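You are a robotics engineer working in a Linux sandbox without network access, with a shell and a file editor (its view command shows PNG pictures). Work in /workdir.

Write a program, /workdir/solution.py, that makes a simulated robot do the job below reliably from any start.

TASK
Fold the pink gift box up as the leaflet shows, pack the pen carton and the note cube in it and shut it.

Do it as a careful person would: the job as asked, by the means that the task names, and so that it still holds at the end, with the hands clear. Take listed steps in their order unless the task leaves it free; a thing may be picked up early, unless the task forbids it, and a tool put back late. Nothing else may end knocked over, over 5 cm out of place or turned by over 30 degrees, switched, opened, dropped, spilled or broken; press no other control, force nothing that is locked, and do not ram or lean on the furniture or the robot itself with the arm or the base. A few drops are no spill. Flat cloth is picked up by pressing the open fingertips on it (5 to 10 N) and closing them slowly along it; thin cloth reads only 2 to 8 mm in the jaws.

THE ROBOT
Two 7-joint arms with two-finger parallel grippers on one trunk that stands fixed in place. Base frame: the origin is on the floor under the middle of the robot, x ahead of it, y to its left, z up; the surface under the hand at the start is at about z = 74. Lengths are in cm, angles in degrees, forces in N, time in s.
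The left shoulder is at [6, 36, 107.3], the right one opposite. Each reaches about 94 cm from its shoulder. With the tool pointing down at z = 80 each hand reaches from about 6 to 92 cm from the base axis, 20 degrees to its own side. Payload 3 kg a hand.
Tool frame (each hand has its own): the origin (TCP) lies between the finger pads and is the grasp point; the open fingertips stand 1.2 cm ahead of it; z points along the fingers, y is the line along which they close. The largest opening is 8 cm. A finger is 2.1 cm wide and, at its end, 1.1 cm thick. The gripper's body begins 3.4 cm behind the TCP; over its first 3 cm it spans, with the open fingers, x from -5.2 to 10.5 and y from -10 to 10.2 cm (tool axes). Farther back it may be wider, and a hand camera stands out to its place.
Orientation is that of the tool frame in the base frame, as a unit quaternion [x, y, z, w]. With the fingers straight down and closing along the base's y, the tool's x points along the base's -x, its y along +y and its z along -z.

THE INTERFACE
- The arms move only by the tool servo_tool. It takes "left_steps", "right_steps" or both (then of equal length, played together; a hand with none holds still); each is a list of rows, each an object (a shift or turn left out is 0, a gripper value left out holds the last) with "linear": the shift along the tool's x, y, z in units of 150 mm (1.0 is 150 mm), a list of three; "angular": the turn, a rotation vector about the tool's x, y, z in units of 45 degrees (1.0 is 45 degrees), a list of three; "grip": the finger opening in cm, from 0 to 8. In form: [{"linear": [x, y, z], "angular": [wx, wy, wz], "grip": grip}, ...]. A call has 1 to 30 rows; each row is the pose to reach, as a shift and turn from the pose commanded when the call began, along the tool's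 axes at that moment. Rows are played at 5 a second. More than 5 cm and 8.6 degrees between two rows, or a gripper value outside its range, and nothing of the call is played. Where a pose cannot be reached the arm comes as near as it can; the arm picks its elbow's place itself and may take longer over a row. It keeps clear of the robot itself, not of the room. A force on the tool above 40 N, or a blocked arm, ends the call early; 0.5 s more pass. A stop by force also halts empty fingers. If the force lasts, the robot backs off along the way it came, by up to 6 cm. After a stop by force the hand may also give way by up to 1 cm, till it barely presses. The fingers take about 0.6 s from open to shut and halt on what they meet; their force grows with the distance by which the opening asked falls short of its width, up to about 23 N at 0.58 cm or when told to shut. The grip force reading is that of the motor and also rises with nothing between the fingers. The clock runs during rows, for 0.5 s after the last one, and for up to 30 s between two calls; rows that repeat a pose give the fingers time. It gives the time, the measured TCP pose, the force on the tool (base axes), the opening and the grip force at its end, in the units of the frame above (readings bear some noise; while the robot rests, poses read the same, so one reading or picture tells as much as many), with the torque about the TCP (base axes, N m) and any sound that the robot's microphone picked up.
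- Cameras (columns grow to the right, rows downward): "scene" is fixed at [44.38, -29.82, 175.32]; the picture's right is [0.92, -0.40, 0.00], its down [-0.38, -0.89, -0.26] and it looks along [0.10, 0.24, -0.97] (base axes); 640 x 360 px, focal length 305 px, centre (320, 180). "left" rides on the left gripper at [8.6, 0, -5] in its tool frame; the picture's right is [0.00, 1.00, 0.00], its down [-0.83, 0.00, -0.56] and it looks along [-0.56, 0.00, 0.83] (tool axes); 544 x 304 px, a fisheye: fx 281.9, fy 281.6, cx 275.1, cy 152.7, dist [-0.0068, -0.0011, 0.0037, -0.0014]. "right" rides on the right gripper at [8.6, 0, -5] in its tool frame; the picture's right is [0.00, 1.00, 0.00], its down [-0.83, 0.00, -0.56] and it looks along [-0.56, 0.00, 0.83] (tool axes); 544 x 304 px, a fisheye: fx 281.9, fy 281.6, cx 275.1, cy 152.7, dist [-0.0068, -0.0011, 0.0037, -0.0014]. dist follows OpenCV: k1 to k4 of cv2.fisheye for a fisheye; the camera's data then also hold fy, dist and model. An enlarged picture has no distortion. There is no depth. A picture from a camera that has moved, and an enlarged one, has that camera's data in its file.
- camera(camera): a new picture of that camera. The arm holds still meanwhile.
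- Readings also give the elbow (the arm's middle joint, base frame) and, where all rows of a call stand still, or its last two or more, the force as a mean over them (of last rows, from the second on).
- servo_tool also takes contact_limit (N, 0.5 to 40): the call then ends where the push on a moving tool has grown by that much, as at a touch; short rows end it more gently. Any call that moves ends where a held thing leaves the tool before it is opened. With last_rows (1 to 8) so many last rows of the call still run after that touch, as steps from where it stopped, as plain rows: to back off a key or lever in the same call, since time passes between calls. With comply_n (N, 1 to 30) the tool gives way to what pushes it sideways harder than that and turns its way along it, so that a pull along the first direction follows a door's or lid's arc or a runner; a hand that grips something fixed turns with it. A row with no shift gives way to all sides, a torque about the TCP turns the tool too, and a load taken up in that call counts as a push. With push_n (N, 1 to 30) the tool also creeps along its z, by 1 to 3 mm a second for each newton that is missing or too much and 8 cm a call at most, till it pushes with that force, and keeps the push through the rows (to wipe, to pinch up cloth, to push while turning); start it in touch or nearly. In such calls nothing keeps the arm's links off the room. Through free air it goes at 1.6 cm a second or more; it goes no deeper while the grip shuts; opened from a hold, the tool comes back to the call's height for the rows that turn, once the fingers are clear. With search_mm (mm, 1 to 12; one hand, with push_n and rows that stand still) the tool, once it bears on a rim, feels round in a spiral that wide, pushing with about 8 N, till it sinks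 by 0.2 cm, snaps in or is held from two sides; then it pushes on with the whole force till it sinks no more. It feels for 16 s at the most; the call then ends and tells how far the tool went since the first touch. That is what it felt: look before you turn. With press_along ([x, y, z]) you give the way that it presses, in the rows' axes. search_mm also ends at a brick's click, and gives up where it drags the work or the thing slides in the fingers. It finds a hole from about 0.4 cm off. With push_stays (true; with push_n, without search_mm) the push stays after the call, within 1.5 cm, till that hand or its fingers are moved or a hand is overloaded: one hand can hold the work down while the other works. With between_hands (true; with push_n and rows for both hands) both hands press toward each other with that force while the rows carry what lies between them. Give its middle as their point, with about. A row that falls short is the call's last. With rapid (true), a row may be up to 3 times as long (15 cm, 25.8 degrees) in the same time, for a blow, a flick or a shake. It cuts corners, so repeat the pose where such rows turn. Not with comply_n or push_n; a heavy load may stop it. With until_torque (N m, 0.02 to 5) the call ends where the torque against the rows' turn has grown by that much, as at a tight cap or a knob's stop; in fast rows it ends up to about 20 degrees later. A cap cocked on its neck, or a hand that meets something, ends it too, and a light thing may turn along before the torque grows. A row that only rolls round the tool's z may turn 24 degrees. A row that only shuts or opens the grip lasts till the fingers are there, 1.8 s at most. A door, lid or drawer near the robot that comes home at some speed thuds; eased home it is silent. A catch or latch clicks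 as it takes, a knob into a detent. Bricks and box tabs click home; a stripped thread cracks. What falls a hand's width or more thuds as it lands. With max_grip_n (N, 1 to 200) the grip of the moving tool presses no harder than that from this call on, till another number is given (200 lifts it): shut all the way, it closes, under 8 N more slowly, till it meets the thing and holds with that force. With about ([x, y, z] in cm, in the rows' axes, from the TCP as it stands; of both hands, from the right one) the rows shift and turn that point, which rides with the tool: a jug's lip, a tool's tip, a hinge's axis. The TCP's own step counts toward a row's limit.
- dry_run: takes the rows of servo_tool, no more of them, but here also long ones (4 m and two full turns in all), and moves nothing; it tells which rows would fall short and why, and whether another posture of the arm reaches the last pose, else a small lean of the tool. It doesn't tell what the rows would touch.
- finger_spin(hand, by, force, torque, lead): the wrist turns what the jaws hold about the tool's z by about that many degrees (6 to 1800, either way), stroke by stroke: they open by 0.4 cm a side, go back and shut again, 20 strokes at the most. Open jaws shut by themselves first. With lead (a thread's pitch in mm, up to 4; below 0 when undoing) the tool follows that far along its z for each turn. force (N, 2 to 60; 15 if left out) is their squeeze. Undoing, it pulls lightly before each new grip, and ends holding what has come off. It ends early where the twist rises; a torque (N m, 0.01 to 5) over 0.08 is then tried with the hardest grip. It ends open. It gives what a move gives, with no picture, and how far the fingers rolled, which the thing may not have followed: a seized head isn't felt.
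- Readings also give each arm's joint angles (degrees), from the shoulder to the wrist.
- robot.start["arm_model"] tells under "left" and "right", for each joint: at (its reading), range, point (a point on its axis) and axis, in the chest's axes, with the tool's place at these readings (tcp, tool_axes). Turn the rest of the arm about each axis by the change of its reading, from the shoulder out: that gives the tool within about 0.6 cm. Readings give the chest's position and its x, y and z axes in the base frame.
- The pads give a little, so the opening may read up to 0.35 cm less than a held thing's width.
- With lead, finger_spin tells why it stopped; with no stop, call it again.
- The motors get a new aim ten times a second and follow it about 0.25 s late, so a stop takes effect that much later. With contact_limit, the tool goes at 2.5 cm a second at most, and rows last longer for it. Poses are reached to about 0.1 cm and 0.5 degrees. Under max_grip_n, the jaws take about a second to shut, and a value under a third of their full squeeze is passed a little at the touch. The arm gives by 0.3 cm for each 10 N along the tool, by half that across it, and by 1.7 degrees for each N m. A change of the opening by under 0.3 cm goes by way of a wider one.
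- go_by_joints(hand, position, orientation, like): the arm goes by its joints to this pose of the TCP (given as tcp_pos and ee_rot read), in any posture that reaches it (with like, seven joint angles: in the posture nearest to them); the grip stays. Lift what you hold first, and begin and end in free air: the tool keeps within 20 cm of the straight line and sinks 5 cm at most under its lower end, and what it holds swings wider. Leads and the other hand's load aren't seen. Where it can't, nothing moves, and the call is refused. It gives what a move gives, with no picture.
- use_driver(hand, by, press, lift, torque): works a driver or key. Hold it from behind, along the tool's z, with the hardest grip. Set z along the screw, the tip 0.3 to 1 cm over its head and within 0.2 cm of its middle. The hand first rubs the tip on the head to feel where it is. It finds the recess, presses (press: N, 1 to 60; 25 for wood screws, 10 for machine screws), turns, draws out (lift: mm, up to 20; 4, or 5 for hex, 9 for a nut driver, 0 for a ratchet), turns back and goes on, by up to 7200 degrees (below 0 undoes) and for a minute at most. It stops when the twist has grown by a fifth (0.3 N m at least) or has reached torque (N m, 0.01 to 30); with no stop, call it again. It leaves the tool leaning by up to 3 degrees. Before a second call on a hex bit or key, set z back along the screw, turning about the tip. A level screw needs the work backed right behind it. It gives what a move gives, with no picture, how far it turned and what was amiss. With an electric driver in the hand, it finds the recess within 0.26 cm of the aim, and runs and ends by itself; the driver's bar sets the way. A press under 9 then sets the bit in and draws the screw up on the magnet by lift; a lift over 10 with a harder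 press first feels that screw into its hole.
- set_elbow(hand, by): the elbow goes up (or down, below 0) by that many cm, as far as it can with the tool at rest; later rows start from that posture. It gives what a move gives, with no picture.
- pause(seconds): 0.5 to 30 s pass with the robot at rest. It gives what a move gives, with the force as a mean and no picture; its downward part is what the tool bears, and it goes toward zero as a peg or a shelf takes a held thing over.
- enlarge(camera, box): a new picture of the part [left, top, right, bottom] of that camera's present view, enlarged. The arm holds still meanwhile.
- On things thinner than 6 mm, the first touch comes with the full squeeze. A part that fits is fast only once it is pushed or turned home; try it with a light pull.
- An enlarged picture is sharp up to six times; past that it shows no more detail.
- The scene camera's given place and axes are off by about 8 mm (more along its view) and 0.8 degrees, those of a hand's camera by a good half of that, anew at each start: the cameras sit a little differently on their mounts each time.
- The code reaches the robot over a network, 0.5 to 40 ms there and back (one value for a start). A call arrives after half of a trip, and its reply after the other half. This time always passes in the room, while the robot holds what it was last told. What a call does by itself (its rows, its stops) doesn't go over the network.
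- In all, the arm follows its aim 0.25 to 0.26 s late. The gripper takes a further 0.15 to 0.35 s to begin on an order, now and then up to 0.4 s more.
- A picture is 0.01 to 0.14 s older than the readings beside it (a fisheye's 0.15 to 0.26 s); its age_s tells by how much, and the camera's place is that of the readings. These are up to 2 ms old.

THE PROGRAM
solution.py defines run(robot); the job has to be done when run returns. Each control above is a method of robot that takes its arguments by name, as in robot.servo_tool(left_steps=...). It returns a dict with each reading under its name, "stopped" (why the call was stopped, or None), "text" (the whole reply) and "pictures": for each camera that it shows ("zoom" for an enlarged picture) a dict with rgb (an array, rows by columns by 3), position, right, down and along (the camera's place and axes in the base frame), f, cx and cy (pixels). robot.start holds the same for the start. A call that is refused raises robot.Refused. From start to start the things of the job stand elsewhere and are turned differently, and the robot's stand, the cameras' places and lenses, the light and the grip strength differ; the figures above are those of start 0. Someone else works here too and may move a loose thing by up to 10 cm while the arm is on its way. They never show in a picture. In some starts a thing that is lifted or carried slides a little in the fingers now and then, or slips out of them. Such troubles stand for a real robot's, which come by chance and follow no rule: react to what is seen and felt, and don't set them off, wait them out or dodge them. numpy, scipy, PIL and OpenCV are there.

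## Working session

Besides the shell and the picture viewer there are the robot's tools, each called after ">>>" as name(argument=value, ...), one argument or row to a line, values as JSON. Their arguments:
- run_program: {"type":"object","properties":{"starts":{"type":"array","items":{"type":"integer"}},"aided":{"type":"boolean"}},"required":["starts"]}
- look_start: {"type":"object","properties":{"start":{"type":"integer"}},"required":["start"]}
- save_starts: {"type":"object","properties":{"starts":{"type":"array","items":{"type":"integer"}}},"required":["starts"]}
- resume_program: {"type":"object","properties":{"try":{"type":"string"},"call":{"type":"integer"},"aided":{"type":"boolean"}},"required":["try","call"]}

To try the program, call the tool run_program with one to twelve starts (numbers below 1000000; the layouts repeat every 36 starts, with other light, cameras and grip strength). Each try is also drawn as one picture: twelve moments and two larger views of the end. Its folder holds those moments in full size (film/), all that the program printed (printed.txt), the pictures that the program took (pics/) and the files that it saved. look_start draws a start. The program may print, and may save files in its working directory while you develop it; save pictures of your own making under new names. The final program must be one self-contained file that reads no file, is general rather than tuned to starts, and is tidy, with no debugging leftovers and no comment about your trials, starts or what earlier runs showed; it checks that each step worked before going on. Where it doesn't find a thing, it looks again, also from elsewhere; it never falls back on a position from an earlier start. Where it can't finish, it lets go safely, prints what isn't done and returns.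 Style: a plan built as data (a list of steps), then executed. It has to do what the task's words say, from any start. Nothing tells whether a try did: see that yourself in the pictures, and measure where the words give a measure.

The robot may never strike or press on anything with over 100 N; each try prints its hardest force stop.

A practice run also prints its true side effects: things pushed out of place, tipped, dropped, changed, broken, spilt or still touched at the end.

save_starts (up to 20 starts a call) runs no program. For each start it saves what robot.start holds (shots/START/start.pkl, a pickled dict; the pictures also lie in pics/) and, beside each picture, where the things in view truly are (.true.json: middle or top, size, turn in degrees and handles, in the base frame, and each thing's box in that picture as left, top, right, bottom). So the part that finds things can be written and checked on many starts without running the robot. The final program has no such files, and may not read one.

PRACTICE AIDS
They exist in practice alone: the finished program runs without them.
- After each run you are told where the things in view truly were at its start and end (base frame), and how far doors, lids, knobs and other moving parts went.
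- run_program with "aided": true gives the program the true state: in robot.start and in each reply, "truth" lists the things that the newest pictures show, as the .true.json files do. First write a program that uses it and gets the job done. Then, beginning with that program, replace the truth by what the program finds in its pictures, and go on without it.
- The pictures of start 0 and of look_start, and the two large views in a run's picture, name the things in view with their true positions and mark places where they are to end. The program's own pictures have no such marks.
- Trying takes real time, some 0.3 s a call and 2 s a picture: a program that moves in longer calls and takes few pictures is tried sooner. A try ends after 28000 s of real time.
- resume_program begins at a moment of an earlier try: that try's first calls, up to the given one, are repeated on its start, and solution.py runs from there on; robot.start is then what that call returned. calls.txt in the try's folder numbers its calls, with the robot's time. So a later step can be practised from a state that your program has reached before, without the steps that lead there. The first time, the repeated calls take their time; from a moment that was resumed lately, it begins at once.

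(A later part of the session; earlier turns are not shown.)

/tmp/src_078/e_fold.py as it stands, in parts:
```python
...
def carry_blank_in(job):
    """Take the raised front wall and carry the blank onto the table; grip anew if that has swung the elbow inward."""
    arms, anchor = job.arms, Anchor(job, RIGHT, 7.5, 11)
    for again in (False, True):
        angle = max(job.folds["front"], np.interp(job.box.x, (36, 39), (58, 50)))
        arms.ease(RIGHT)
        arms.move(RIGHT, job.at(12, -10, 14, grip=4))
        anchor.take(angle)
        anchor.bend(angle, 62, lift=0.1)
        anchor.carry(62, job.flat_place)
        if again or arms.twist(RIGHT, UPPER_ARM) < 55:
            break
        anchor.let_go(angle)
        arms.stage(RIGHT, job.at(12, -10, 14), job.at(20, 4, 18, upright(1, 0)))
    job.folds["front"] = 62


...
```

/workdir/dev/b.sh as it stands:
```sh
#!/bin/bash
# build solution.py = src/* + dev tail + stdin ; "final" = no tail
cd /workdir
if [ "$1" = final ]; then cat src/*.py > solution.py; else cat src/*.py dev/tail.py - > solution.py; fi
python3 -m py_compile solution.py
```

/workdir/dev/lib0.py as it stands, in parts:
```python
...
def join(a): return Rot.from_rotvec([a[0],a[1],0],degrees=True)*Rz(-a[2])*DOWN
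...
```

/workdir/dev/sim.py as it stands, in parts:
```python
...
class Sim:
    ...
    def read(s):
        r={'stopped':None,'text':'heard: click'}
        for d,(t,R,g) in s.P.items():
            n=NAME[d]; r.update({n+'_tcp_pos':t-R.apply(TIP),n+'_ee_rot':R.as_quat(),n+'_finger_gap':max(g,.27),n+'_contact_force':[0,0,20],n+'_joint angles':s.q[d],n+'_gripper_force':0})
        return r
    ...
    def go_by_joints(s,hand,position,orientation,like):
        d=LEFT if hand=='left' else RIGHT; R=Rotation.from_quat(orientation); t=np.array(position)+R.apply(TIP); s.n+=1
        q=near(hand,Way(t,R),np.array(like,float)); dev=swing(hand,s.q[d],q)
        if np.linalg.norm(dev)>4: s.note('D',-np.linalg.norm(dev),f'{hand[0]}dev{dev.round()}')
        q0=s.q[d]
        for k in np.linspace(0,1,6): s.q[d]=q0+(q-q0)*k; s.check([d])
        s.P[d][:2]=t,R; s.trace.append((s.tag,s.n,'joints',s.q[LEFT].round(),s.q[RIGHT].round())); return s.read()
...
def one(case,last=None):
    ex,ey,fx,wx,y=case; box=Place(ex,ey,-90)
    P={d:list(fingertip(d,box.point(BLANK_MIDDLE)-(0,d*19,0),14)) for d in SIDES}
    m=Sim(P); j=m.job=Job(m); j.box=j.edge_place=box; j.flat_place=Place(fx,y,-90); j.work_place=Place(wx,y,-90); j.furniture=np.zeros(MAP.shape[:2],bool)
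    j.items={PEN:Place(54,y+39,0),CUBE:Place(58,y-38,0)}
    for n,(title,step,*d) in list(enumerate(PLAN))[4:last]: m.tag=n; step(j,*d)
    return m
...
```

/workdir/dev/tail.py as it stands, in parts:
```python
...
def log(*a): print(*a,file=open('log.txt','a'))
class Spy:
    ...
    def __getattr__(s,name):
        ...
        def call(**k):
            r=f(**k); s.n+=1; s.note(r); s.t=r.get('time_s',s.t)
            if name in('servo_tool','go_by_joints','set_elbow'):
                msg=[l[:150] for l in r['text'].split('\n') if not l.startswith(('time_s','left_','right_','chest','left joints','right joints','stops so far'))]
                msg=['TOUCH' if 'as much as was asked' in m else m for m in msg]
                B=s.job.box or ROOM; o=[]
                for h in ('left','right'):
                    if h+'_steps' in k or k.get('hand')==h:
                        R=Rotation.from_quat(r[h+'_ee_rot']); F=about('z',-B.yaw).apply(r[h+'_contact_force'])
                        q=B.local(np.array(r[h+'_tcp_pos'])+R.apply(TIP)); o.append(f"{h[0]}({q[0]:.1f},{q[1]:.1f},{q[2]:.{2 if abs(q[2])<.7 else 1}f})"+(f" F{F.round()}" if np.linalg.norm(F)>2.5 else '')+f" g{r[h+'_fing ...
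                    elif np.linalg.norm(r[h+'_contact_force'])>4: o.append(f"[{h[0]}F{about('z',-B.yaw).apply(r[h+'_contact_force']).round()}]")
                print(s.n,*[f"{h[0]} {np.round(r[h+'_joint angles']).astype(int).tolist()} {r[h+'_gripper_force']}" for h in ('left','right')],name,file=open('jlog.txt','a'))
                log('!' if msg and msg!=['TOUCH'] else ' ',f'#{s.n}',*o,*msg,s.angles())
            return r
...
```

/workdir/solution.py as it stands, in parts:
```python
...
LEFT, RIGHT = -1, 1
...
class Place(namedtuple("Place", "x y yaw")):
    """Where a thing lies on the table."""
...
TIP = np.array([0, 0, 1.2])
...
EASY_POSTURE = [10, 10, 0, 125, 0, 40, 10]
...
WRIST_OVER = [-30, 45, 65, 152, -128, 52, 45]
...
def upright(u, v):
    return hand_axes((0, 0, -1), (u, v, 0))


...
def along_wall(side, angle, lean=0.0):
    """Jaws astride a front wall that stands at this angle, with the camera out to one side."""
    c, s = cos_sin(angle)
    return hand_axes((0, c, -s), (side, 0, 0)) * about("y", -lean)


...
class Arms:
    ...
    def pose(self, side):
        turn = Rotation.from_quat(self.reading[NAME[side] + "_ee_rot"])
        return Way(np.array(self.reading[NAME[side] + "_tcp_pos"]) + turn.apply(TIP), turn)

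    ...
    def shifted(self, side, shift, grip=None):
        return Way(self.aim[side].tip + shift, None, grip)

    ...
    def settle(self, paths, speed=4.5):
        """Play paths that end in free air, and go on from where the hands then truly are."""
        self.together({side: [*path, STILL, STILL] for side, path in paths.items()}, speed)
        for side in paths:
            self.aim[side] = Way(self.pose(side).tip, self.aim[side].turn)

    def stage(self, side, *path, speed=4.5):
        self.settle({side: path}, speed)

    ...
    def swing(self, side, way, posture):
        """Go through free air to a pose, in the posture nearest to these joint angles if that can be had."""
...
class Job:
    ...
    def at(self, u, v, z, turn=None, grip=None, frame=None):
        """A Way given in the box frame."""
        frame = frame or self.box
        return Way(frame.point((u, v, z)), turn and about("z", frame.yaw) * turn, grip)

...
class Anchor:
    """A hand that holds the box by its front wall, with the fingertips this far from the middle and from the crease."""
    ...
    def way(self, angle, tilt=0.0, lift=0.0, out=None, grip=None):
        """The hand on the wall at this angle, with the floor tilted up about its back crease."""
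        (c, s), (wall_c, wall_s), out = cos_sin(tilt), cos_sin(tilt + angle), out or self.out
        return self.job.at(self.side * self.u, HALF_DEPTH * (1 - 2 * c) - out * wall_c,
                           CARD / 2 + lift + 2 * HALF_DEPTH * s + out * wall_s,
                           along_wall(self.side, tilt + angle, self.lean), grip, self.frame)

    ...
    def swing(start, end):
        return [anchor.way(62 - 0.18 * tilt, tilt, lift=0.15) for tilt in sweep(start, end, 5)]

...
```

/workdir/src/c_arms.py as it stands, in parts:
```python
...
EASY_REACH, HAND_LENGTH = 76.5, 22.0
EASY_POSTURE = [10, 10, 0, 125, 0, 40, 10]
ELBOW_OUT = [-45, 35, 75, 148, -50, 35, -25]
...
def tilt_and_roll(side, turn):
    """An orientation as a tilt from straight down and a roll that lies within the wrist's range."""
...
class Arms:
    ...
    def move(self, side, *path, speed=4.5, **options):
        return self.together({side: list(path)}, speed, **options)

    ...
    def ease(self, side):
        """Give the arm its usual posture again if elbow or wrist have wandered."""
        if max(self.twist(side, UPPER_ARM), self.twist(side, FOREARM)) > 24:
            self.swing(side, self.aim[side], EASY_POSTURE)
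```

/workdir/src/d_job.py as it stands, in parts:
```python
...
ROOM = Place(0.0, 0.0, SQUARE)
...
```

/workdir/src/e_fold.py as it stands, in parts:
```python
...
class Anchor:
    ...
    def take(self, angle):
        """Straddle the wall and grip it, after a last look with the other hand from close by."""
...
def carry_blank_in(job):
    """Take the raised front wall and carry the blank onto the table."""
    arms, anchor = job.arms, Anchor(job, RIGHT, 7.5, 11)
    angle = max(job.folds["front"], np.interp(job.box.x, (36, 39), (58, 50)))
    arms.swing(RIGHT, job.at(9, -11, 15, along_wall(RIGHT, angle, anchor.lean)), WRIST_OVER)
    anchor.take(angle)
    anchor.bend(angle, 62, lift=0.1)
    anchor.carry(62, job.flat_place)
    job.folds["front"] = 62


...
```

```bash
cd /workdir; sed -n 80,120p dev/sim.py; cat dev/post.py | head -40; grep -n "joints" runs/082_start58/calls.txt | head; sed -n 80,88p runs/082_start58/calls.txt; awk '$1>=76 && $1<=85' runs/082_start58/jlog.txt
```

```text
    return m
def text(case):
    m=one(case); return f'{case} '+'  '.join(f'{k[0]}:{v[1]}' for k,v in m.rep.items())
def cases(cap_x):
    out=[]
    for front,ey,y in ((29,6,6),(30,-2,0),(34.4,8,0),(39.8,0,0),(39.8,22,5.5),(39.8,22,10.5),(39.8,-8,0),(44.8,0,0),(49,5,1),(49,20,9)):
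        back=front+48; out.append((round(float(np.clip(38.5,front+8.4,front+9.6)),1),ey,round(max(front+6,min(47,back-36)),1),round(max(front+7.5,min(cap_x,back-29)),1),y))
    return out
def sweep_all(cap_x):
    with Pool() as p:
        for t in p.imap(text,cases(cap_x)): print(t,flush=True)
if __name__=='__main__': sweep_all(float(sys.argv[1]))
import sys,glob; sys.path.insert(0,'/workdir/dev')
for f in sorted(glob.glob('/workdir/src/*.py')): exec(open(f).read())
import cap,ik
from ik import fk,M
np.set_printoptions(precision=0,suppress=True,linewidth=200)
class J:
    at=Job.at
def tcp(w): return w.tip-w.turn.apply(TIP),w.turn.as_matrix()
def near(h,w,like):
    p,R=tcp(w); rg=np.array(M[h]['range'],float)
    def f(q):
        P,Q,_,_=fk(h,q); return np.r_[(P-p)*30,Rotation.from_matrix(R@Q.T).as_rotvec()*1000,(q-like)*.02]
    return least_squares(f,np.clip(like,rg[:,0]+1,rg[:,1]-1),bounds=rg.T).x
def walk(h,q,ways,n=12):
    for w in ways:
        p,R=tcp(w); P,Q,_,_=fk(h,q); rv=Rotation.from_matrix(Q.T@R).as_rotvec()
        for k in range(1,n+1): q,e,a,pts=ik.step(h,q,P+(p-P)*k/n,Q@Rotation.from_rotvec(rv*k/n).as_matrix(),4 if k<n else 12,null=0)
        yield q,e
def job(x,y):
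    j=J(); j.box=Place(x,y,-90); return j
def swing(h,a,b):
    P=np.array([fk(h,a+(b-a)*t)[0] for t in np.linspace(0,1,11)]); L=P[0]+(P[-1]-P[0])*np.linspace(0,1,11)[:,None]; return (P-L)[np.linalg.norm(P-L,axis=1).argmax()]
36:36 68.4 s go_by_joints
57:57 104.9 s go_by_joints
80 147.1 s servo_tool
81 152.6 s servo_tool
82 152.6 s camera
83 152.7 s camera
84 157.8 s servo_tool
85 159.0 s servo_tool
76 l [28, 37, 13, 117, 6, 42, -146] 0.0 r [17, 43, 42, 143, -117, 67, -21] 0.0 servo_tool
77 l [28, 37, 13, 117, 6, 42, -146] 0.0 r [13, 35, 47, 146, -113, 64, -24] 1.0 servo_tool
78 l [28, 37, 13, 117, 6, 42, -146] 0.1 r [14, 33, 46, 146, -113, 64, -24] 0.0 servo_tool
79 l [28, 37, 13, 117, 6, 42, -146] 0.1 r [10, 29, 53, 149, -106, 58, -26] 0.1 servo_tool
80 l [19, -4, -3, 146, 0, 37, -74] 0.0 r [10, 29, 53, 149, -106, 58, -26] 0.0 servo_tool
81 l [19, -4, -3, 146, 0, 38, -74] 0.1 r [-40, -13, 62, 149, 18, 38, -83] 0.0 servo_tool
84 l [19, -4, -3, 146, 0, 38, -74] 0.1 r [-42, -11, 119, 174, 56, -32, -71] 0.1 servo_tool
85 l [19, -4, -3, 146, 0, 38, -74] 0.0 r [-48, -14, 124, 174, 51, -32, -65] 0.1 servo_tool
```

```bash
cd /workdir; cat > dev/t_swing.py <<'E'
def run(robot):
    job=Job(robot); arms=job.arms; J=lambda:np.round(arms.reading['right_joint angles']).astype(int).tolist()
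    for x,y in [(36.5,5),(38.3,-3),(43,-9),(43,0),(48,-4),(48,22),(53,-7),(57.5,0),(57.5,20)]:
      for X,U,Z in ((46,9,20),(50,12,22)):
        job.box=Place(x,y,-90); anchor=Anchor(job,RIGHT,7.5,11); angle=max(47,np.interp(x,(36,39),(58,50)))
        try:
            arms.settle({LEFT:[job.at(-25,6,22,upright(-1,0),8)]})
            arms.swing(RIGHT,job.at(20,4,22,upright(1,0),8),EASY_POSTURE)
            w=job.at(U,max(-11,X-x),Z,along_wall(RIGHT,angle,11)); j0=J()
            try:
                arms.reading=robot.go_by_joints(hand='right',position=(w.tip-w.turn.apply(TIP)).tolist(),orientation=w.turn.as_quat().tolist(),like=WRIST_OVER); arms.aim[RIGHT]=arms.pose(RIGHT); r=''
            except robot.Refused as e:
                print(x,y,X,j0,'REF',str(e)[:160]); continue
            j1=J(); a=anchor.way(angle,out=7.8); arms.stage(RIGHT,job.at(9,-8,15),a._replace(tip=a.tip+(0,0,1))); j2=J()
            print(x,y,X,j1,j2)
        except Failed as e: print(x,y,X,'FAIL',e,J())
        try: arms.stage(RIGHT,arms.shifted(RIGHT,(4,0,12)))
        except Failed: pass
E
(cat src/*.py; cat dev/t_swing.py) > solution.py
```

```text
(no output)
```

>>> run_program(
  starts=[31],
  aided=true,
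)

```text
start 31: the program ran to its end; ended at 234 s after 90 calls; force stops 0; side effects: none; picture: runs/083_start31/film.png
truly, at the start (base frame, cm): pink gift box middle [60.9, -3.5, 74.1], turned -81.0 degrees; pen carton middle [75.2, 21.3, 74.8], turned -19.0 degrees; pink gift box inside top [61.3, -3.4, 74.3], turned -81.0 degrees; note cube middle [85.9, -19.0, 75.2], turned 11.0 degrees; pink gift box right inner wall middle [63.8, -22.0, 74.1], turned to 0.0 degrees (shut 90.0, open 0.0); pink gift box right wall top middle [63.3, -19.0, 74.1], turned to 0.0 degrees (shut 90.0, open 0.0); pink gift box right outer wall middle [62.8, -15.9, 74.1], turned to -0.0 degrees (shut 90.0, open 0.0); pink gift box right front ear middle [54.3, -16.8, 74.1], turned to -0.0 degrees (shut 90.0, open 0.0); pink gift box right back ear middle [71.2, -14.1, 74.1], turned to 0.0 degrees (shut 90.0, open 0.0); pink gift box left inner wall middle [58.0, 15.0, 74.1], turned to 0.0 degrees (shut 90.0, open 0.0); pink gift box left wall top middle [58.4, 12.0, 74.1], turned to 0.0 degrees (shut 90.0, open 0.0); pink gift box left front ear middle [50.6, 7.1, 74.1], turned to -0.0 degrees (shut 90.0, open 0.0); pink gift box left outer wall middle [58.9, 9.0, 74.1], turned to -0.0 degrees (shut 90.0, open 0.0); pink gift box front wall middle [52.4, -4.8, 74.1], turned to 0.0 degrees (shut 90.0, open 0.0); pink gift box right lid wing middle [79.6, -11.4, 74.1], turned to 0.0 degrees (shut 90.0, open 0.0); pink gift box back wall middle [69.4, -2.1, 74.1], turned to -0.0 degrees (shut 90.0, open 0.0)
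truly, at the end (base frame, cm): pink gift box middle [60.9, -3.5, 74.1], turned -81.0 degrees; pen carton middle [75.2, 21.3, 74.8], turned -19.0 degrees; pink gift box inside top [61.3, -3.4, 74.3], turned -81.0 degrees; note cube middle [85.9, -19.0, 75.2], turned 11.0 degrees; pink gift box left front ear middle [50.6, 7.1, 74.1], turned to -0.0 degrees (shut 90.0, open 0.0); pink gift box left inner wall middle [58.0, 15.0, 74.1], turned to 0.0 degrees (shut 90.0, open 0.0); pink gift box left wall top middle [58.4, 12.0, 74.1], turned to 0.0 degrees (shut 90.0, open 0.0); pink gift box left outer wall middle [58.9, 9.0, 74.1], turned to -0.0 degrees (shut 90.0, open 0.0); crayon box middle [69.1, 58.5, 79.7], turned -84.0 degrees; pink gift box front wall middle [52.4, -4.8, 74.1], turned to 0.0 degrees (shut 90.0, open 0.0); pink gift box left back ear middle [67.4, 9.8, 74.1], turned to 0.0 degrees (shut 90.0, open 0.0); hook ticket middle [80.6, 50.0, 77.0], turned -90.0 degrees; hook ticket middle [84.2, 50.0, 77.0], turned -90.0 degrees; ticket holder middle [84.1, 50.0, 74.9], turned -90.0 degrees; pink gift box back wall middle [69.4, -2.1, 74.1], turned to -0.0 degrees (shut 90.0, open 0.0); hook ticket middle [87.8, 50.0, 77.0], turned -90.0 degrees
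truly, parts that move: pink gift box right inner wall turns from 90 (shut) to 0 (open) degrees: 0 at the start, 0 to 0 on the way, 0 at the end; pink gift box right wall top turns from 90 (shut) to 0 (open) degrees: 0 at the start, 0 to 0 on the way, 0 at the end; pink gift box right outer wall turns from 90 (shut) to 0 (open) degrees: -0 at the start, -0 to -0 on the way, -0 at the end; pink gift box right front ear turns from 90 (shut) to 0 (open) degrees: -0 at the start, -0 to -0 on the way, -0 at the end; pink gift box right back ear turns from 90 (shut) to 0 (open) degrees: 0 at the start, 0 to 0 on the way, 0 at the end; pink gift box left inner wall turns from 90 (shut) to 0 (open) degrees: 0 at the start, 0 to 0 on the way, 0 at the end; pink gift box left wall top turns from 90 (shut) to 0 (open) degrees: 0 at the start, 0 to 0 on the way, 0 at the end; pink gift box left front ear turns from 90 (shut) to 0 (open) degrees: -0 at the start, -0 to -0 on the way, -0 at the end
36.5 5 46 [-56, 25, 92, 145, -95, 30, 20] [13, 8, 45, 156, -113, 29, 72]
36.5 5 50 [-63, 21, 92, 143, -88, 23, 10] [-62, -13, 123, 154, -117, 15, 86]
38.3 -3 46 [-73, 58, 97, 156, -114, 53, 11] [-98, -1, 153, 165, -129, 29, 86]
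38.3 -3 50 [12, -4, 4, 144, -116, -2, 38] [37, 1, 17, 166, -129, 30, 87]
43 -9 46 [13, -8, 6, 148, -148, 2, 72] [24, 0, 15, 168, -150, 30, 94]
43 -9 50 [-111, 13, 119, 148, -125, 4, 34] [-98, 1, 137, 168, -148, 30, 92]
43 0 46 [-73, 23, 102, 150, -111, 27, 30] [-72, -13, 127, 155, -134, 22, 96]
43 0 50 [15, -3, 6, 143, -115, 3, 41] [32, 7, 19, 158, -131, 31, 83]
48 -4 46 [-74, 68, 96, 158, -120, 61, 8] [-46, 36, 74, 161, -139, 49, 54]
48 -4 50 [2, -4, 15, 142, -133, -2, 56] [17, 8, 22, 156, -143, 29, 84]
48 22 46 [-12, 40, 72, 123, -101, 53, 27] [4, 50, 60, 126, -115, 61, 46]
48 22 50 [-19, 37, 73, 123, -99, 48, 22] [5, 49, 60, 126, -114, 60, 46]
53 -7 46 [-80, 82, 94, 162, -124, 69, -2] [-72, 80, 70, 162, -149, 67, 11]
53 -7 50 [-1, -5, 17, 140, -153, -3, 76] [13, 10, 17, 152, -155, 24, 88]
57.5 0 46 [-71, 23, 100, 150, -111, 27, 30] [-36, 40, 64, 144, -135, 43, 44]
57.5 0 50 [4, -3, 17, 142, -115, 2, 41] [9, 19, 24, 140, -140, 24, 71]
57.5 20 46 [-16, 38, 74, 126, -102, 51, 27] [-2, 52, 58, 120, -118, 54, 38]
57.5 20 50 [-23, 35, 75, 126, -99, 46, 22] [-2, 52, 58, 120, -118, 54, 38]
```

```bash
cd /workdir; python3 - <<'E'
import re
p='src/e_fold.py'; s=open(p).read()
s=s.replace("""    arms.swing(RIGHT, job.at(9, -11, 15, along_wall(RIGHT, angle, anchor.lean)), WRIST_OVER)
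    anchor.take(angle)
""","""    arms.ease(RIGHT)
    arms.swing(RIGHT, job.at(2, 45, 19, along_wall(RIGHT, 52, anchor.lean), frame=ROOM), WRIST_OVER)
    arms.move(RIGHT, job.at(8, -8, 15, along_wall(RIGHT, angle, anchor.lean)))
    anchor.take(angle)
""")
open(p,'w').write(s)
E
cat > dev/sim5.py <<'E'
exec(open('/workdir/dev/sim.py').read().replace("if __name__=='__main__'","if 0"))
def f(a):
    global WRIST_OVER
    case,W=a; WRIST_OVER=W; m=one(case,9); T=[t for t in m.trace if t[0]==5]
    return f'{case[:2]} '+'  '.join(f'{k[0]}:{v[1]}' for k,v in m.rep.items() if k[0]>4)+f'  {[t for t in T if t[2] is "joints"][-1][-1]} {T[-6][-1]} {T[-1][-1]}'
C=[(36.5,5,35,36.5+10,5),(38.4,-3,42,49,0),(43,-9,46.5,53.5,0),(43,0,46.5,53.5,0),(48,-8,47,55,0),(48,22,47,55,5.5),(53,-7,50,55,0),(57.5,0,55,56.5,1),(57.5,20,55,56.5,9)]
C[0]=(37,7,41,48,6)
with Pool() as p:
  for W in ([-30,45,65,140,-100,45,25],[-10,30,50,140,-100,30,25]):
    for t in p.imap(f,[(c,W) for c in C]): print(t,flush=True)
E
nproc; time python3 dev/sim5.py 2>&1 | grep -v Warn
```

```text
2
  return f'{case[:2]} '+'  '.join(f'{k[0]}:{v[1]}' for k,v in m.rep.items() if k[0]>4)+f'  {[t for t in T if t[2] is "joints"][-1][-1]} {T[-6][-1]} {T[-1][-1]}'
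(37, 7) 5:rdev[ -5.  -6. -13.]  8:rdev[ -9.  -6. -17.]  [ -49.   39.   90.  145. -108.   46.   26.] [ -17.   38.   74.  156. -117.   57.   60.] [ -18.   44.   60.  147. -124.   46.   52.]
(38.4, -3) 5:rdev[ -4.  -7. -13.]  5:rJ4:1#12  8:rdev[-11.  -5. -17.]  [ -49.   39.   90.  145. -108.   46.   26.] [ -40.   34.   81.  170. -131.   56.   64.] [ -30.   42.   61.  153. -131.   43.   51.]
(43, -9) 5:rdev[ -4.  -5. -13.]  5:rJ4:0#13  8:rdev[ -8.  -3. -16.]  [ -49.   39.   90.  145. -108.   46.   26.] [ -59.   34.   79.  172. -147.   51.   58.] [ -32.   45.   60.  148. -130.   41.   44.]
(43, 0) 5:rdev[ -5.  -5. -13.]  8:rdev[ -8.  -3. -16.]  [ -49.   39.   90.  145. -108.   46.   26.] [ -34.   38.   74.  162. -132.   58.   58.] [ -32.   45.   60.  148. -130.   41.   44.]
(48, -8) 5:rdev[ -4.  -4. -12.]  8:rdev[ -8.  -3. -16.]  [ -49.   39.   90.  145. -108.   46.   26.] [ -59.   44.   74.  165. -147.   52.   45.] [ -38.   53.   63.  148. -131.   47.   37.]
(48, 22) 5:rdev[ -3.  -4. -11.]  8:rdev[ -7.  -3. -15.]  [ -49.   39.   90.  145. -108.   46.   26.] [   3.   54.   62.  126. -118.   64.   46.] [ -24.   49.   60.  142. -124.   45.   42.]
(53, -7) 5:rdev[ -5.  -4. -14.]  8:rdev[ -7.  -2. -15.]  [ -49.   39.   90.  145. -108.   46.   26.] [ -56.   48.   70.  158. -145.   49.   40.] [ -39.   55.   63.  144. -129.   46.   33.]
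(57.5, 0) 5:rdev[ -4.  -4. -13.]  8:rdev[ -4.  -1. -12.]  [ -49.   39.   90.  145. -108.   46.   26.] [ -40.   50.   67.  145. -137.   50.   38.] [ -35.   55.   60.  136. -126.   42.   28.]
(57.5, 20) 5:rdev[ -3.  -5. -12.]  8:rdev[ -3.  -1. -10.]  [ -49.   39.   90.  145. -108.   46.   26.] [  -5.   58.   61.  120. -121.   58.   37.] [ -21.   57.   58.  128. -119.   44.   30.]
(37, 7) 8:rdev[ -9.  -6. -17.]  [ -13.    3.   50.  142. -100.   14.   37.] [   1.   20.   59.  154. -113.   40.   69.] [  -3.   32.   48.  145. -123.   35.   61.]
(38.4, -3) 5:rdev[ 5. -3.  1.]  8:rdev[-10.  -5. -17.]  [ -13.    3.   50.  142. -100.   14.   37.] [   3.    5.   50.  165. -131.   34.   86.] [  -1.   24.   39.  149. -134.   27.   70.]
(43, -9) 5:rdev[ 5. -2.  1.]  8:rdev[ -7.  -3. -15.]  [ -13.    3.   50.  142. -100.   14.   37.] [   1.    3.   38.  167. -149.   33.   92.] [   6.   25.   28.  143. -136.   21.   70.]
(43, 0) 5:rdev[ 4. -2.  1.]  8:rdev[ -7.  -3. -15.]  [ -13.    3.   50.  142. -100.   14.   37.] [  -4.   14.   53.  159. -131.   38.   77.] [  -8.   29.   40.  144. -133.   26.   62.]
(48, -8) 5:rdev[ 5. -1.  1.]  8:rdev[ -7.  -3. -15.]  [ -13.    3.   50.  142. -100.   14.   37.] [  -9.    9.   41.  160. -151.   31.   85.] [   1.   26.   32.  143. -134.   22.   66.]
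(48, 22) 5:rdev[ 4. -1.  2.]  8:rdev[ -6.  -3. -14.]  [ -13.    3.   50.  142. -100.   14.   37.] [  16.   41.   47.  125. -110.   50.   51.] [  -5.   34.   44.  139. -123.   30.   54.]
(53, -7) 5:rdev[ 5. -1.  0.]  8:rdev[ -5.  -2. -13.]  [ -13.    3.   50.  142. -100.   14.   37.] [ -17.   16.   44.  153. -151.   30.   76.] [  -5.   30.   35.  139. -132.   22.   59.]
(57.5, 0) 5:rdev[ 5. -0.  1.]  8:rdev[-3. -1. -9.]  [ -13.    3.   50.  142. -100.   14.   37.] [ -14.   27.   46.  141. -137.   33.   60.] [ -11.   36.   38.  132. -126.   23.   46.]
(57.5, 20) 5:rdev[ 5. -2.  2.]  8:rdev[-2. -1. -7.]  [ -13.    3.   50.  142. -100.   14.   37.] [  10.   43.   44.  118. -114.   44.   44.] [  -4.   42.   41.  125. -115.   29.   39.]
real	0m16.518s
user	0m27.815s
sys	0m0.293s
```

```bash
cd /workdir; sed -i 's/arms.move(RIGHT, job.at(8, -8, 15, along_wall(RIGHT, angle, anchor.lean)))/arms.move(RIGHT, job.at(8, -9, 12, along_wall(RIGHT, angle, anchor.lean), 4))/' src/e_fold.py
sed -i 's/for W in .*/for W in ([-20,15,62,143,-100,24,33],):/; s/t\[2\] is "joints"/isinstance(t[2],str)/' dev/sim5.py; python3 dev/sim5.py 2>&1 | grep -v Warn
```

```text
(37, 7) 8:rdev[ -9.  -6. -17.]  [ -24.    4.   61.  143. -100.   15.   37.] [  -4.   23.   64.  154. -114.   44.   67.] [  -7.   34.   51.  146. -123.   37.   59.]
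(38.4, -3) 5:rdev[ 4. -3.  1.]  8:rdev[-10.  -5. -17.]  [ -24.    4.   61.  143. -100.   15.   37.] [ -10.    6.   63.  166. -130.   35.   84.] [ -11.   28.   47.  150. -133.   31.   65.]
(43, -9) 5:rdev[ 5. -2.  0.]  8:rdev[ -7.  -3. -15.]  [ -24.    4.   61.  143. -100.   15.   37.] [ -13.    4.   52.  167. -149.   33.   91.] [  -5.   28.   38.  144. -133.   25.   63.]
(43, 0) 5:rdev[ 4. -2.  0.]  8:rdev[ -7.  -3. -16.]  [ -24.    4.   61.  143. -100.   15.   37.] [ -15.   18.   62.  159. -130.   42.   73.] [ -16.   32.   47.  145. -132.   30.   57.]
(48, -8) 5:rdev[ 5. -2.  0.]  8:rdev[ -7.  -3. -15.]  [ -24.    4.   61.  143. -100.   15.   37.] [ -23.   12.   54.  161. -150.   33.   81.] [ -11.   30.   42.  144. -132.   27.   59.]
(48, 22) 5:rdev[ 4. -1.  2.]  8:rdev[ -6.  -3. -14.]  [ -24.    4.   61.  143. -100.   15.   37.] [  12.   44.   52.  125. -112.   54.   50.] [ -11.   37.   49.  140. -123.   34.   51.]
(53, -7) 5:rdev[ 5. -1.  0.]  8:rdev[ -5.  -2. -14.]  [ -24.    4.   61.  143. -100.   15.   37.] [ -29.   20.   54.  153. -149.   33.   69.] [ -15.   34.   44.  140. -130.   27.   53.]
(57.5, 0) 5:rdev[ 5. -0.  1.]  8:rdev[ -3.  -1. -10.]  [ -24.    4.   61.  143. -100.   15.   37.] [ -22.   31.   52.  142. -137.   36.   55.] [ -17.   39.   44.  133. -125.   26.   42.]
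(57.5, 20) 5:rdev[ 5. -1.  3.]  8:rdev[-2. -1. -8.]  [ -24.    4.   61.  143. -100.   15.   37.] [   6.   47.   49.  119. -116.   47.   42.] [  -9.   45.   46.  126. -116.   33.   37.]
```

```bash
cd /workdir; sed -i 's/^WRIST_OVER = .*/WRIST_OVER = [-13, 5, 50, 142, -100, 15, 37]/' src/c_arms.py; cat > dev/t_swing.py <<'E'
def run(robot):
    job=Job(robot); arms=job.arms; J=lambda:np.round(arms.reading['right_joint angles']).astype(int).tolist()
    for x,y in [(36.5,5),(38.3,-3),(43,-9),(43,0),(48,-4),(48,22),(53,-7),(57.5,0),(57.5,20)]:
        job.box=Place(x,y,-90); anchor=Anchor(job,RIGHT,7.5,11); angle=max(47,np.interp(x,(36,39),(58,50)))
        try:
            arms.settle({LEFT:[job.at(-25,6,20,upright(-1,0),8)]})
            arms.settle({RIGHT: [job.at(3, -6, 14, upright(0, 1)), job.at(10, 3, 16), job.at(20, 4, 18, upright(1, 0), 8)]}); ja=J()
            arms.ease(RIGHT)
            w=job.at(2, 45, 19, along_wall(RIGHT, 52, anchor.lean), frame=ROOM); j0=J()
            try:
                arms.reading=robot.go_by_joints(hand='right',position=(w.tip-w.turn.apply(TIP)).tolist(),orientation=w.turn.as_quat().tolist(),like=WRIST_OVER); arms.aim[RIGHT]=arms.pose(RIGHT); r=''
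            except robot.Refused as e:
                print(x,y,j0,'REF',str(e)[:160]); continue
            j1=J(); a=anchor.way(angle,out=7.8); arms.move(RIGHT,job.at(8, -9, 12, along_wall(RIGHT, angle, anchor.lean), 4)); j3=J(); arms.stage(RIGHT,a._replace(tip=a.tip+(0,0,1))); j2=J()
            print(x,y,ja,j0,j1,j3,j2)
        except Failed as e: print(x,y,'FAIL',e,J())
        try: arms.stage(RIGHT,arms.shifted(RIGHT,(4,0,12)))
        except Failed: pass
E
(cat src/*.py; cat dev/t_swing.py) > solution.py
```

```text
(no output)
```

>>> run_program(
  starts=[31],
  aided=true,
)

```text
start 31: the program ran to its end; ended at 150 s after 60 calls; force stops 0; side effects: none; picture: runs/084_start31/film.png
truly, at the start (base frame, cm): pink gift box middle [60.9, -3.5, 74.1], turned -81.0 degrees; pen carton middle [75.2, 21.3, 74.8], turned -19.0 degrees; pink gift box inside top [61.3, -3.4, 74.3], turned -81.0 degrees; note cube middle [85.9, -19.0, 75.2], turned 11.0 degrees; pink gift box right inner wall middle [63.8, -22.0, 74.1], turned to 0.0 degrees (shut 90.0, open 0.0); pink gift box right wall top middle [63.3, -19.0, 74.1], turned to 0.0 degrees (shut 90.0, open 0.0); pink gift box right outer wall middle [62.8, -15.9, 74.1], turned to -0.0 degrees (shut 90.0, open 0.0); pink gift box right front ear middle [54.3, -16.8, 74.1], turned to -0.0 degrees (shut 90.0, open 0.0); pink gift box right back ear middle [71.2, -14.1, 74.1], turned to 0.0 degrees (shut 90.0, open 0.0); pink gift box left inner wall middle [58.0, 15.0, 74.1], turned to 0.0 degrees (shut 90.0, open 0.0); pink gift box left wall top middle [58.4, 12.0, 74.1], turned to 0.0 degrees (shut 90.0, open 0.0); pink gift box left front ear middle [50.6, 7.1, 74.1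], turned to -0.0 degrees (shut 90.0, open 0.0); pink gift box left outer wall middle [58.9, 9.0, 74.1], turned to -0.0 degrees (shut 90.0, open 0.0); pink gift box front wall middle [52.4, -4.8, 74.1], turned to 0.0 degrees (shut 90.0, open 0.0); pink gift box right lid wing middle [79.6, -11.4, 74.1], turned to 0.0 degrees (shut 90.0, open 0.0); pink gift box back wall middle [69.4, -2.1, 74.1], turned to -0.0 degrees (shut 90.0, open 0.0)
truly, at the end (base frame, cm): pink gift box middle [60.9, -3.5, 74.1], turned -81.0 degrees; pen carton middle [75.2, 21.3, 74.8], turned -19.0 degrees; pink gift box inside top [61.3, -3.4, 74.3], turned -81.0 degrees; note cube middle [85.9, -19.0, 75.2], turned 11.0 degrees; pink gift box left front ear middle [50.6, 7.1, 74.1], turned to -0.0 degrees (shut 90.0, open 0.0); pink gift box left inner wall middle [58.0, 15.0, 74.1], turned to 0.0 degrees (shut 90.0, open 0.0); pink gift box left wall top middle [58.4, 12.0, 74.1], turned to 0.0 degrees (shut 90.0, open 0.0); pink gift box left outer wall middle [58.9, 9.0, 74.1], turned to -0.0 degrees (shut 90.0, open 0.0); crayon box middle [69.1, 58.5, 79.7], turned -84.0 degrees; hook ticket middle [80.6, 50.0, 77.0], turned -90.0 degrees; pink gift box front wall middle [52.4, -4.8, 74.1], turned to 0.0 degrees (shut 90.0, open 0.0); pink gift box left back ear middle [67.4, 9.8, 74.1], turned to 0.0 degrees (shut 90.0, open 0.0); hook ticket middle [84.2, 50.0, 77.0], turned -90.0 degrees; ticket holder middle [84.1, 50.0, 74.9], turned -90.0 degrees; hook ticket middle [87.8, 50.0, 77.0], turned -90.0 degrees; pink gift box back wall middle [69.4, -2.1, 74.1], turned to -0.0 degrees (shut 90.0, open 0.0)
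truly, parts that move: pink gift box right inner wall turns from 90 (shut) to 0 (open) degrees: 0 at the start, 0 to 0 on the way, 0 at the end; pink gift box right wall top turns from 90 (shut) to 0 (open) degrees: 0 at the start, 0 to 0 on the way, 0 at the end; pink gift box right outer wall turns from 90 (shut) to 0 (open) degrees: -0 at the start, -0 to -0 on the way, -0 at the end; pink gift box right front ear turns from 90 (shut) to 0 (open) degrees: -0 at the start, -0 to -0 on the way, -0 at the end; pink gift box right back ear turns from 90 (shut) to 0 (open) degrees: 0 at the start, 0 to 0 on the way, 0 at the end; pink gift box left inner wall turns from 90 (shut) to 0 (open) degrees: 0 at the start, 0 to 0 on the way, 0 at the end; pink gift box left wall top turns from 90 (shut) to 0 (open) degrees: 0 at the start, 0 to 0 on the way, 0 at the end; pink gift box left front ear turns from 90 (shut) to 0 (open) degrees: -0 at the start, -0 to -0 on the way, -0 at the end
36.5 5 [16, -11, 16, 154, 5, 36, -63] [16, -11, 16, 154, 5, 36, -63] [-9, 3, 46, 142, -100, 14, 38] [2, -4, 54, 158, -103, 18, 63] [0, 11, 58, 157, -112, 32, 70]
38.3 -3 [36, -14, -17, 158, -8, 37, -64] [36, -14, -17, 158, -8, 37, -64] [-9, 3, 46, 142, -99, 14, 38] [1, -14, 49, 165, -130, 14, 86] [1, 1, 52, 166, -130, 29, 86]
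43 -9 [47, -11, -38, 152, -11, 37, -73] [50, -11, -41, 152, -12, 37, -72] [-11, 3, 48, 142, -100, 14, 38] [0, -13, 38, 165, -154, 16, 98] [0, -1, 40, 168, -149, 29, 94]
43 0 [41, -5, -20, 148, -3, 37, -67] [41, -5, -20, 148, -3, 37, -67] [-4, 3, 41, 142, -99, 14, 37] [2, -3, 45, 158, -128, 22, 77] [4, 9, 46, 159, -130, 35, 79]
48 -4 [16, 0, -1, 141, 0, 39, -75] [16, 0, -1, 141, 0, 39, -75] [-8, 3, 45, 142, -99, 14, 37] [-9, -1, 44, 155, -142, 18, 81] [-11, 11, 48, 157, -142, 31, 79]
48 22 [13, 21, 28, 116, -13, 47, -42] [1, 24, 41, 116, -21, 48, -37] [-6, 3, 44, 142, -99, 14, 37] [12, 32, 50, 126, -103, 45, 45] [16, 39, 48, 125, -110, 49, 51]
53 -7 [-61, 22, 71, 132, -29, 45, -60] [-60, 20, 70, 132, -28, 44, -60] [-13, 3, 50, 142, -100, 14, 38] [-21, 5, 46, 150, -149, 17, 78] [-18, 14, 45, 153, -150, 28, 76]
57.5 0 [-38, 27, 56, 119, -30, 49, -54] [-42, 30, 61, 119, -34, 51, -51] [-14, 3, 51, 142, -100, 14, 38] [-16, 17, 45, 140, -131, 22, 56] [-13, 25, 45, 142, -136, 31, 61]
57.5 20 [-6, 38, 47, 98, -33, 58, -38] [-6, 38, 47, 98, -33, 58, -38] [-8, 3, 45, 142, -100, 14, 38] [7, 36, 46, 119, -105, 39, 36] [11, 41, 43, 119, -112, 42, 43]
```

```bash
cd /workdir; grep -c go_by runs/084_start31/calls.txt; sed -n 38,56p runs/084_start31/calls.txt | tr '\n' ';'; for d in runs/079_start2 runs/079_start18 runs/082_start39 runs/082_start53 runs/082_start62; do echo $d; grep -B1 go_by $d/jlog.txt | grep -v '^--' | sed 's/servo_tool//; s/\] [0-9.-]* /] /g' | paste - - | cut -c1-220; done
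```

```text
14
38 99.8 s servo_tool;39 101.3 s servo_tool;40 103.7 s servo_tool;41 110.2 s servo_tool;42 111.0 s go_by_joints;43 114.0 s go_by_joints;44 115.3 s servo_tool;45 116.6 s servo_tool;46 118.2 s servo_tool;47 119.5 s servo_tool;48 126.1 s servo_tool;49 127.0 s go_by_joints;50 129.8 s go_by_joints;51 131.0 s servo_tool;52 132.3 s servo_tool;53 133.9 s servo_tool;54 135.8 s servo_tool;55 142.3 s servo_tool;56 143.1 s go_by_joints;runs/079_start2
64 l [-1, 2, 13, 139, -1, 39, -78] r [30, 2, -9, 139, 1, 39, -70] 	67 l [-1, 2, 13, 139, 0, 39, -78] r [-66, 28, 103, 161, -119, 40, 45] go_by_joints
103 l [12, -24, 3, 156, 2, 48, 13] r [-118, 36, 131, 155, -33, 56, 39] 	104 l [12, -24, 3, 156, 2, 48, 13] r [11, -24, 3, 156, 2, 48, 13] go_by_joints
107 l [12, -24, 3, 156, 2, 48, 13] r [30, -23, -8, 162, -5, 41, -65] 	108 l [12, -24, 3, 156, 2, 48, 13] r [-55, 21, 84, 156, -56, 16, -12] go_by_joints
167 l [23, -10, -11, 143, -2, 47, 13] r [-115, 21, 127, 145, -22, 50, 29] 	168 l [23, -10, -11, 143, -2, 47, 13] r [10, -12, 2, 145, 0, 47, 12] go_by_joints
171 l [32, -8, -14, 148, -3, 40, -70] r [10, -12, 2, 145, 0, 47, 12] 	172 l [-45, 33, 72, 141, -49, 29, -25] r [10, -12, 2, 145, 0, 47, 12] go_by_joints
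235 l [-104, 24, 117, 142, -28, 52, 32] r [16, -10, -5, 143, -1, 47, 12] 	236 l [8, -11, 4, 143, 1, 48, 11] r [16, -10, -5, 143, -1, 47, 12] go_by_joints
239 l [8, -11, 4, 143, 1, 48, 11] r [27, -9, -8, 148, -2, 40, -70] 	240 l [8, -11, 4, 143, 1, 48, 11] r [-31, 36, 68, 133, -52, 37, -16] go_by_joints
257 l [7, -2, 6, 127, 0, 55, -78] r [-18, 47, 50, 124, -63, 32, -12] 	258 l [-63, 27, 85, 118, -31, 63, -54] r [-18, 47, 50, 124, -63, 32, -12] go_by_joints
271 l [-108, 21, 120, 142, -23, 51, 28] r [-100, 25, 113, 142, -29, 53, 34] 	272 l [10, -10, 1, 143, 0, 47, 11] r [-100, 25, 113, 142, -29, 53, 34] go_by_joints
273 l [10, -10, 1, 143, 0, 47, 11] r [11, -10, 1, 143, 0, 47, 12] go_by_joints	315 l [3, -11, 8, 144, 2, 47, 11] r [77, -24, -65, 142, -27, 52, 31] 
316 l [3, -11, 8, 144, 2, 47, 11] r [13, -10, -2, 143, -1, 47, 12] go_by_joints	
runs/079_start18
85 l [11, -2, -18, 144, -1, 38, -95] r [40, 18, -7, 118, 3, 45, -60] 	88 l [11, -2, -18, 144, -1, 38, -95] r [-10, 42, 74, 132, -108, 58, 39] go_by_joints
124 l [17, -28, -20, 158, -12, 49, 7] r [-89, 36, 118, 148, -38, 58, 58] 	125 l [17, -28, -20, 158, -12, 49, 7] r [26, -18, 2, 150, 1, 47, 28] go_by_joints
128 l [17, -28, -20, 158, -12, 49, 7] r [40, -12, -3, 152, -2, 40, -52] 	129 l [17, -28, -20, 158, -12, 49, 7] r [-20, 25, 64, 141, -56, 22, -1] go_by_joints
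177 l [32, -15, -34, 145, -11, 48, 6] r [-15, 46, 60, 98, -38, 55, -34] 	178 l [-3, -12, 1, 145, 0, 47, -3] r [-15, 46, 60, 98, -38, 55, -34] go_by_joints
181 l [-3, -11, 1, 144, 0, 48, -4] r [-91, 14, 116, 138, -16, 49, 38] 	182 l [-3, -11, 1, 144, 0, 48, -4] r [18, -6, 7, 139, 1, 48, 25] go_by_joints
185 l [9, -12, -4, 151, -2, 40, -86] r [18, -6, 7, 139, 1, 48, 25] 	186 l [-70, 33, 82, 150, -49, 29, -38] r [18, -6, 7, 138, 1, 48, 25] go_by_joints
253 l [-118, 26, 116, 143, -29, 53, 19] r [29, -6, -5, 138, 0, 48, 25] 	254 l [-5, -12, 3, 144, 1, 48, -3] r [29, -6, -5, 138, 0, 48, 25] go_by_joints
257 l [-5, -12, 3, 144, 1, 48, -3] r [34, -2, -4, 140, 0, 42, -59] 	258 l [-5, -12, 3, 144, 1, 48, -3] r [-7, 38, 57, 119, -47, 40, -12] go_by_joints
275 l [-5, -4, 5, 130, 0, 55, -90] r [1, 50, 45, 111, -54, 34, -12] 	276 l [-79, 36, 92, 120, -39, 67, -59] r [1, 50, 45, 111, -54, 34, -12] go_by_joints
289 l [-119, 25, 118, 143, -28, 52, 18] r [-88, 15, 112, 138, -18, 49, 37] 	290 l [-4, -12, 2, 144, 1, 48, -3] r [-88, 15, 112, 138, -18, 49, 37] go_by_joints
291 l [-4, -12, 2, 144, 1, 48, -3] r [22, -5, 2, 138, 0, 48, 24] go_by_joints	
runs/082_start39
22 l [-17, 58, 31, 66, -30, 61, -75] r [38, 55, -3, 65, 3, 50, -56] 	23 l [-30, 71, 60, 64, -60, 72, -66] r [38, 55, -3, 65, 3, 50, -56] go_by_joints
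44 l [-43, 59, 66, 101, -60, 64, -45] r [36, 45, -4, 81, 3, 54, -58] 	45 l [-38, 51, 58, 102, -51, 58, -49] r [36, 45, -4, 81, 3, 54, -58] go_by_joints
70 l [-67, 34, 77, 127, -43, 53, -56] r [40, 10, -18, 130, 4, 41, -68] 	73 l [-67, 34, 77, 127, -43, 53, -56] r [-46, 30, 88, 151, -114, 44, 42] go_by_joints
109 l [-41, -29, 47, 152, 27, 51, -15] r [-97, 33, 118, 147, -36, 55, 46] 	110 l [7, -20, -1, 153, -1, 47, 7] r [-97, 33, 117, 147, -36, 55, 46] go_by_joints
111 l [7, -20, -1, 153, -1, 47, 6] r [19, -16, 1, 148, 0, 47, 19] go_by_joints	114 l [7, -20, -1, 153, -1, 47, 6] r [32, -11, -5, 151, -1, 40, -62] 
115 l [7, -20, -1, 153, -1, 47, 6] r [-33, 26, 68, 143, -55, 22, -10] go_by_joints	
runs/082_start53
87 l [20, 12, -2, 126, 0, 43, -72] r [25, 6, -14, 134, 2, 40, -81] 	90 l [20, 12, -2, 126, 0, 43, -72] r [-79, 44, 95, 163, -128, 42, 27] go_by_joints
126 l [29, -19, -16, 151, -7, 48, 18] r [-106, 40, 119, 150, -41, 59, 45] 	127 l [29, -19, -16, 151, -7, 48, 18] r [10, -20, 3, 152, 2, 48, 12] go_by_joints
130 l [29, -19, -16, 151, -7, 48, 18] r [28, -17, -8, 157, -4, 40, -67] 	131 l [29, -19, -16, 151, -7, 48, 18] r [-50, 23, 78, 152, -56, 18, -14] go_by_joints
runs/082_start62
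116 l [8, 5, 9, 135, -1, 40, -74] r [29, -1, -14, 143, -1, 38, -72] 	119 l [8, 5, 9, 135, -1, 40, -74] r [26, -10, 10, 161, -129, 16, 70] go_by_joints
155 l [18, -24, -4, 156, -2, 47, 16] r [-126, 33, 138, 156, -27, 53, 35] 	156 l [18, -24, -4, 156, -2, 48, 16] r [11, -25, 3, 157, 2, 48, 13] go_by_joints
159 l [18, -24, -4, 156, -2, 48, 16] r [32, -23, -10, 162, -6, 41, -64] 	160 l [18, -24, -4, 156, -2, 48, 16] r [-55, 21, 84, 155, -56, 17, -10] go_by_joints
```

```bash
cd /workdir; python3 - <<'E'
p='src/c_arms.py'; s=open(p).read()
s=s.replace("""            self.swing(side, self.aim[side], EASY_POSTURE)
""","""            roll = tilt_and_roll(side, self.aim[side].turn)[2]
            self.swing(side, self.aim[side], [*EASY_POSTURE[:6], float(EASY_POSTURE[6] - roll)])
""")
s=s.replace("EASY_POSTURE = [10, 10, 0, 125, 0, 40, 10]","EASY_POSTURE = [10, 10, 0, 125, 0, 40, 10]")
open(p,'w').write(s)
p='dev/tail.py'; s=open(p).read()
s=s.replace("""            r=f(**k); s.n+=1""","""            try: r=f(**k)
            except s.Refused as e: log('! REFUSED',name,str(e)[:150]); raise
            s.n+=1""")
open(p,'w').write(s)
E
echo "def run(robot): dev(robot,0,10,peek=False)" | dev/b.sh
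```

```text
(no output)
```

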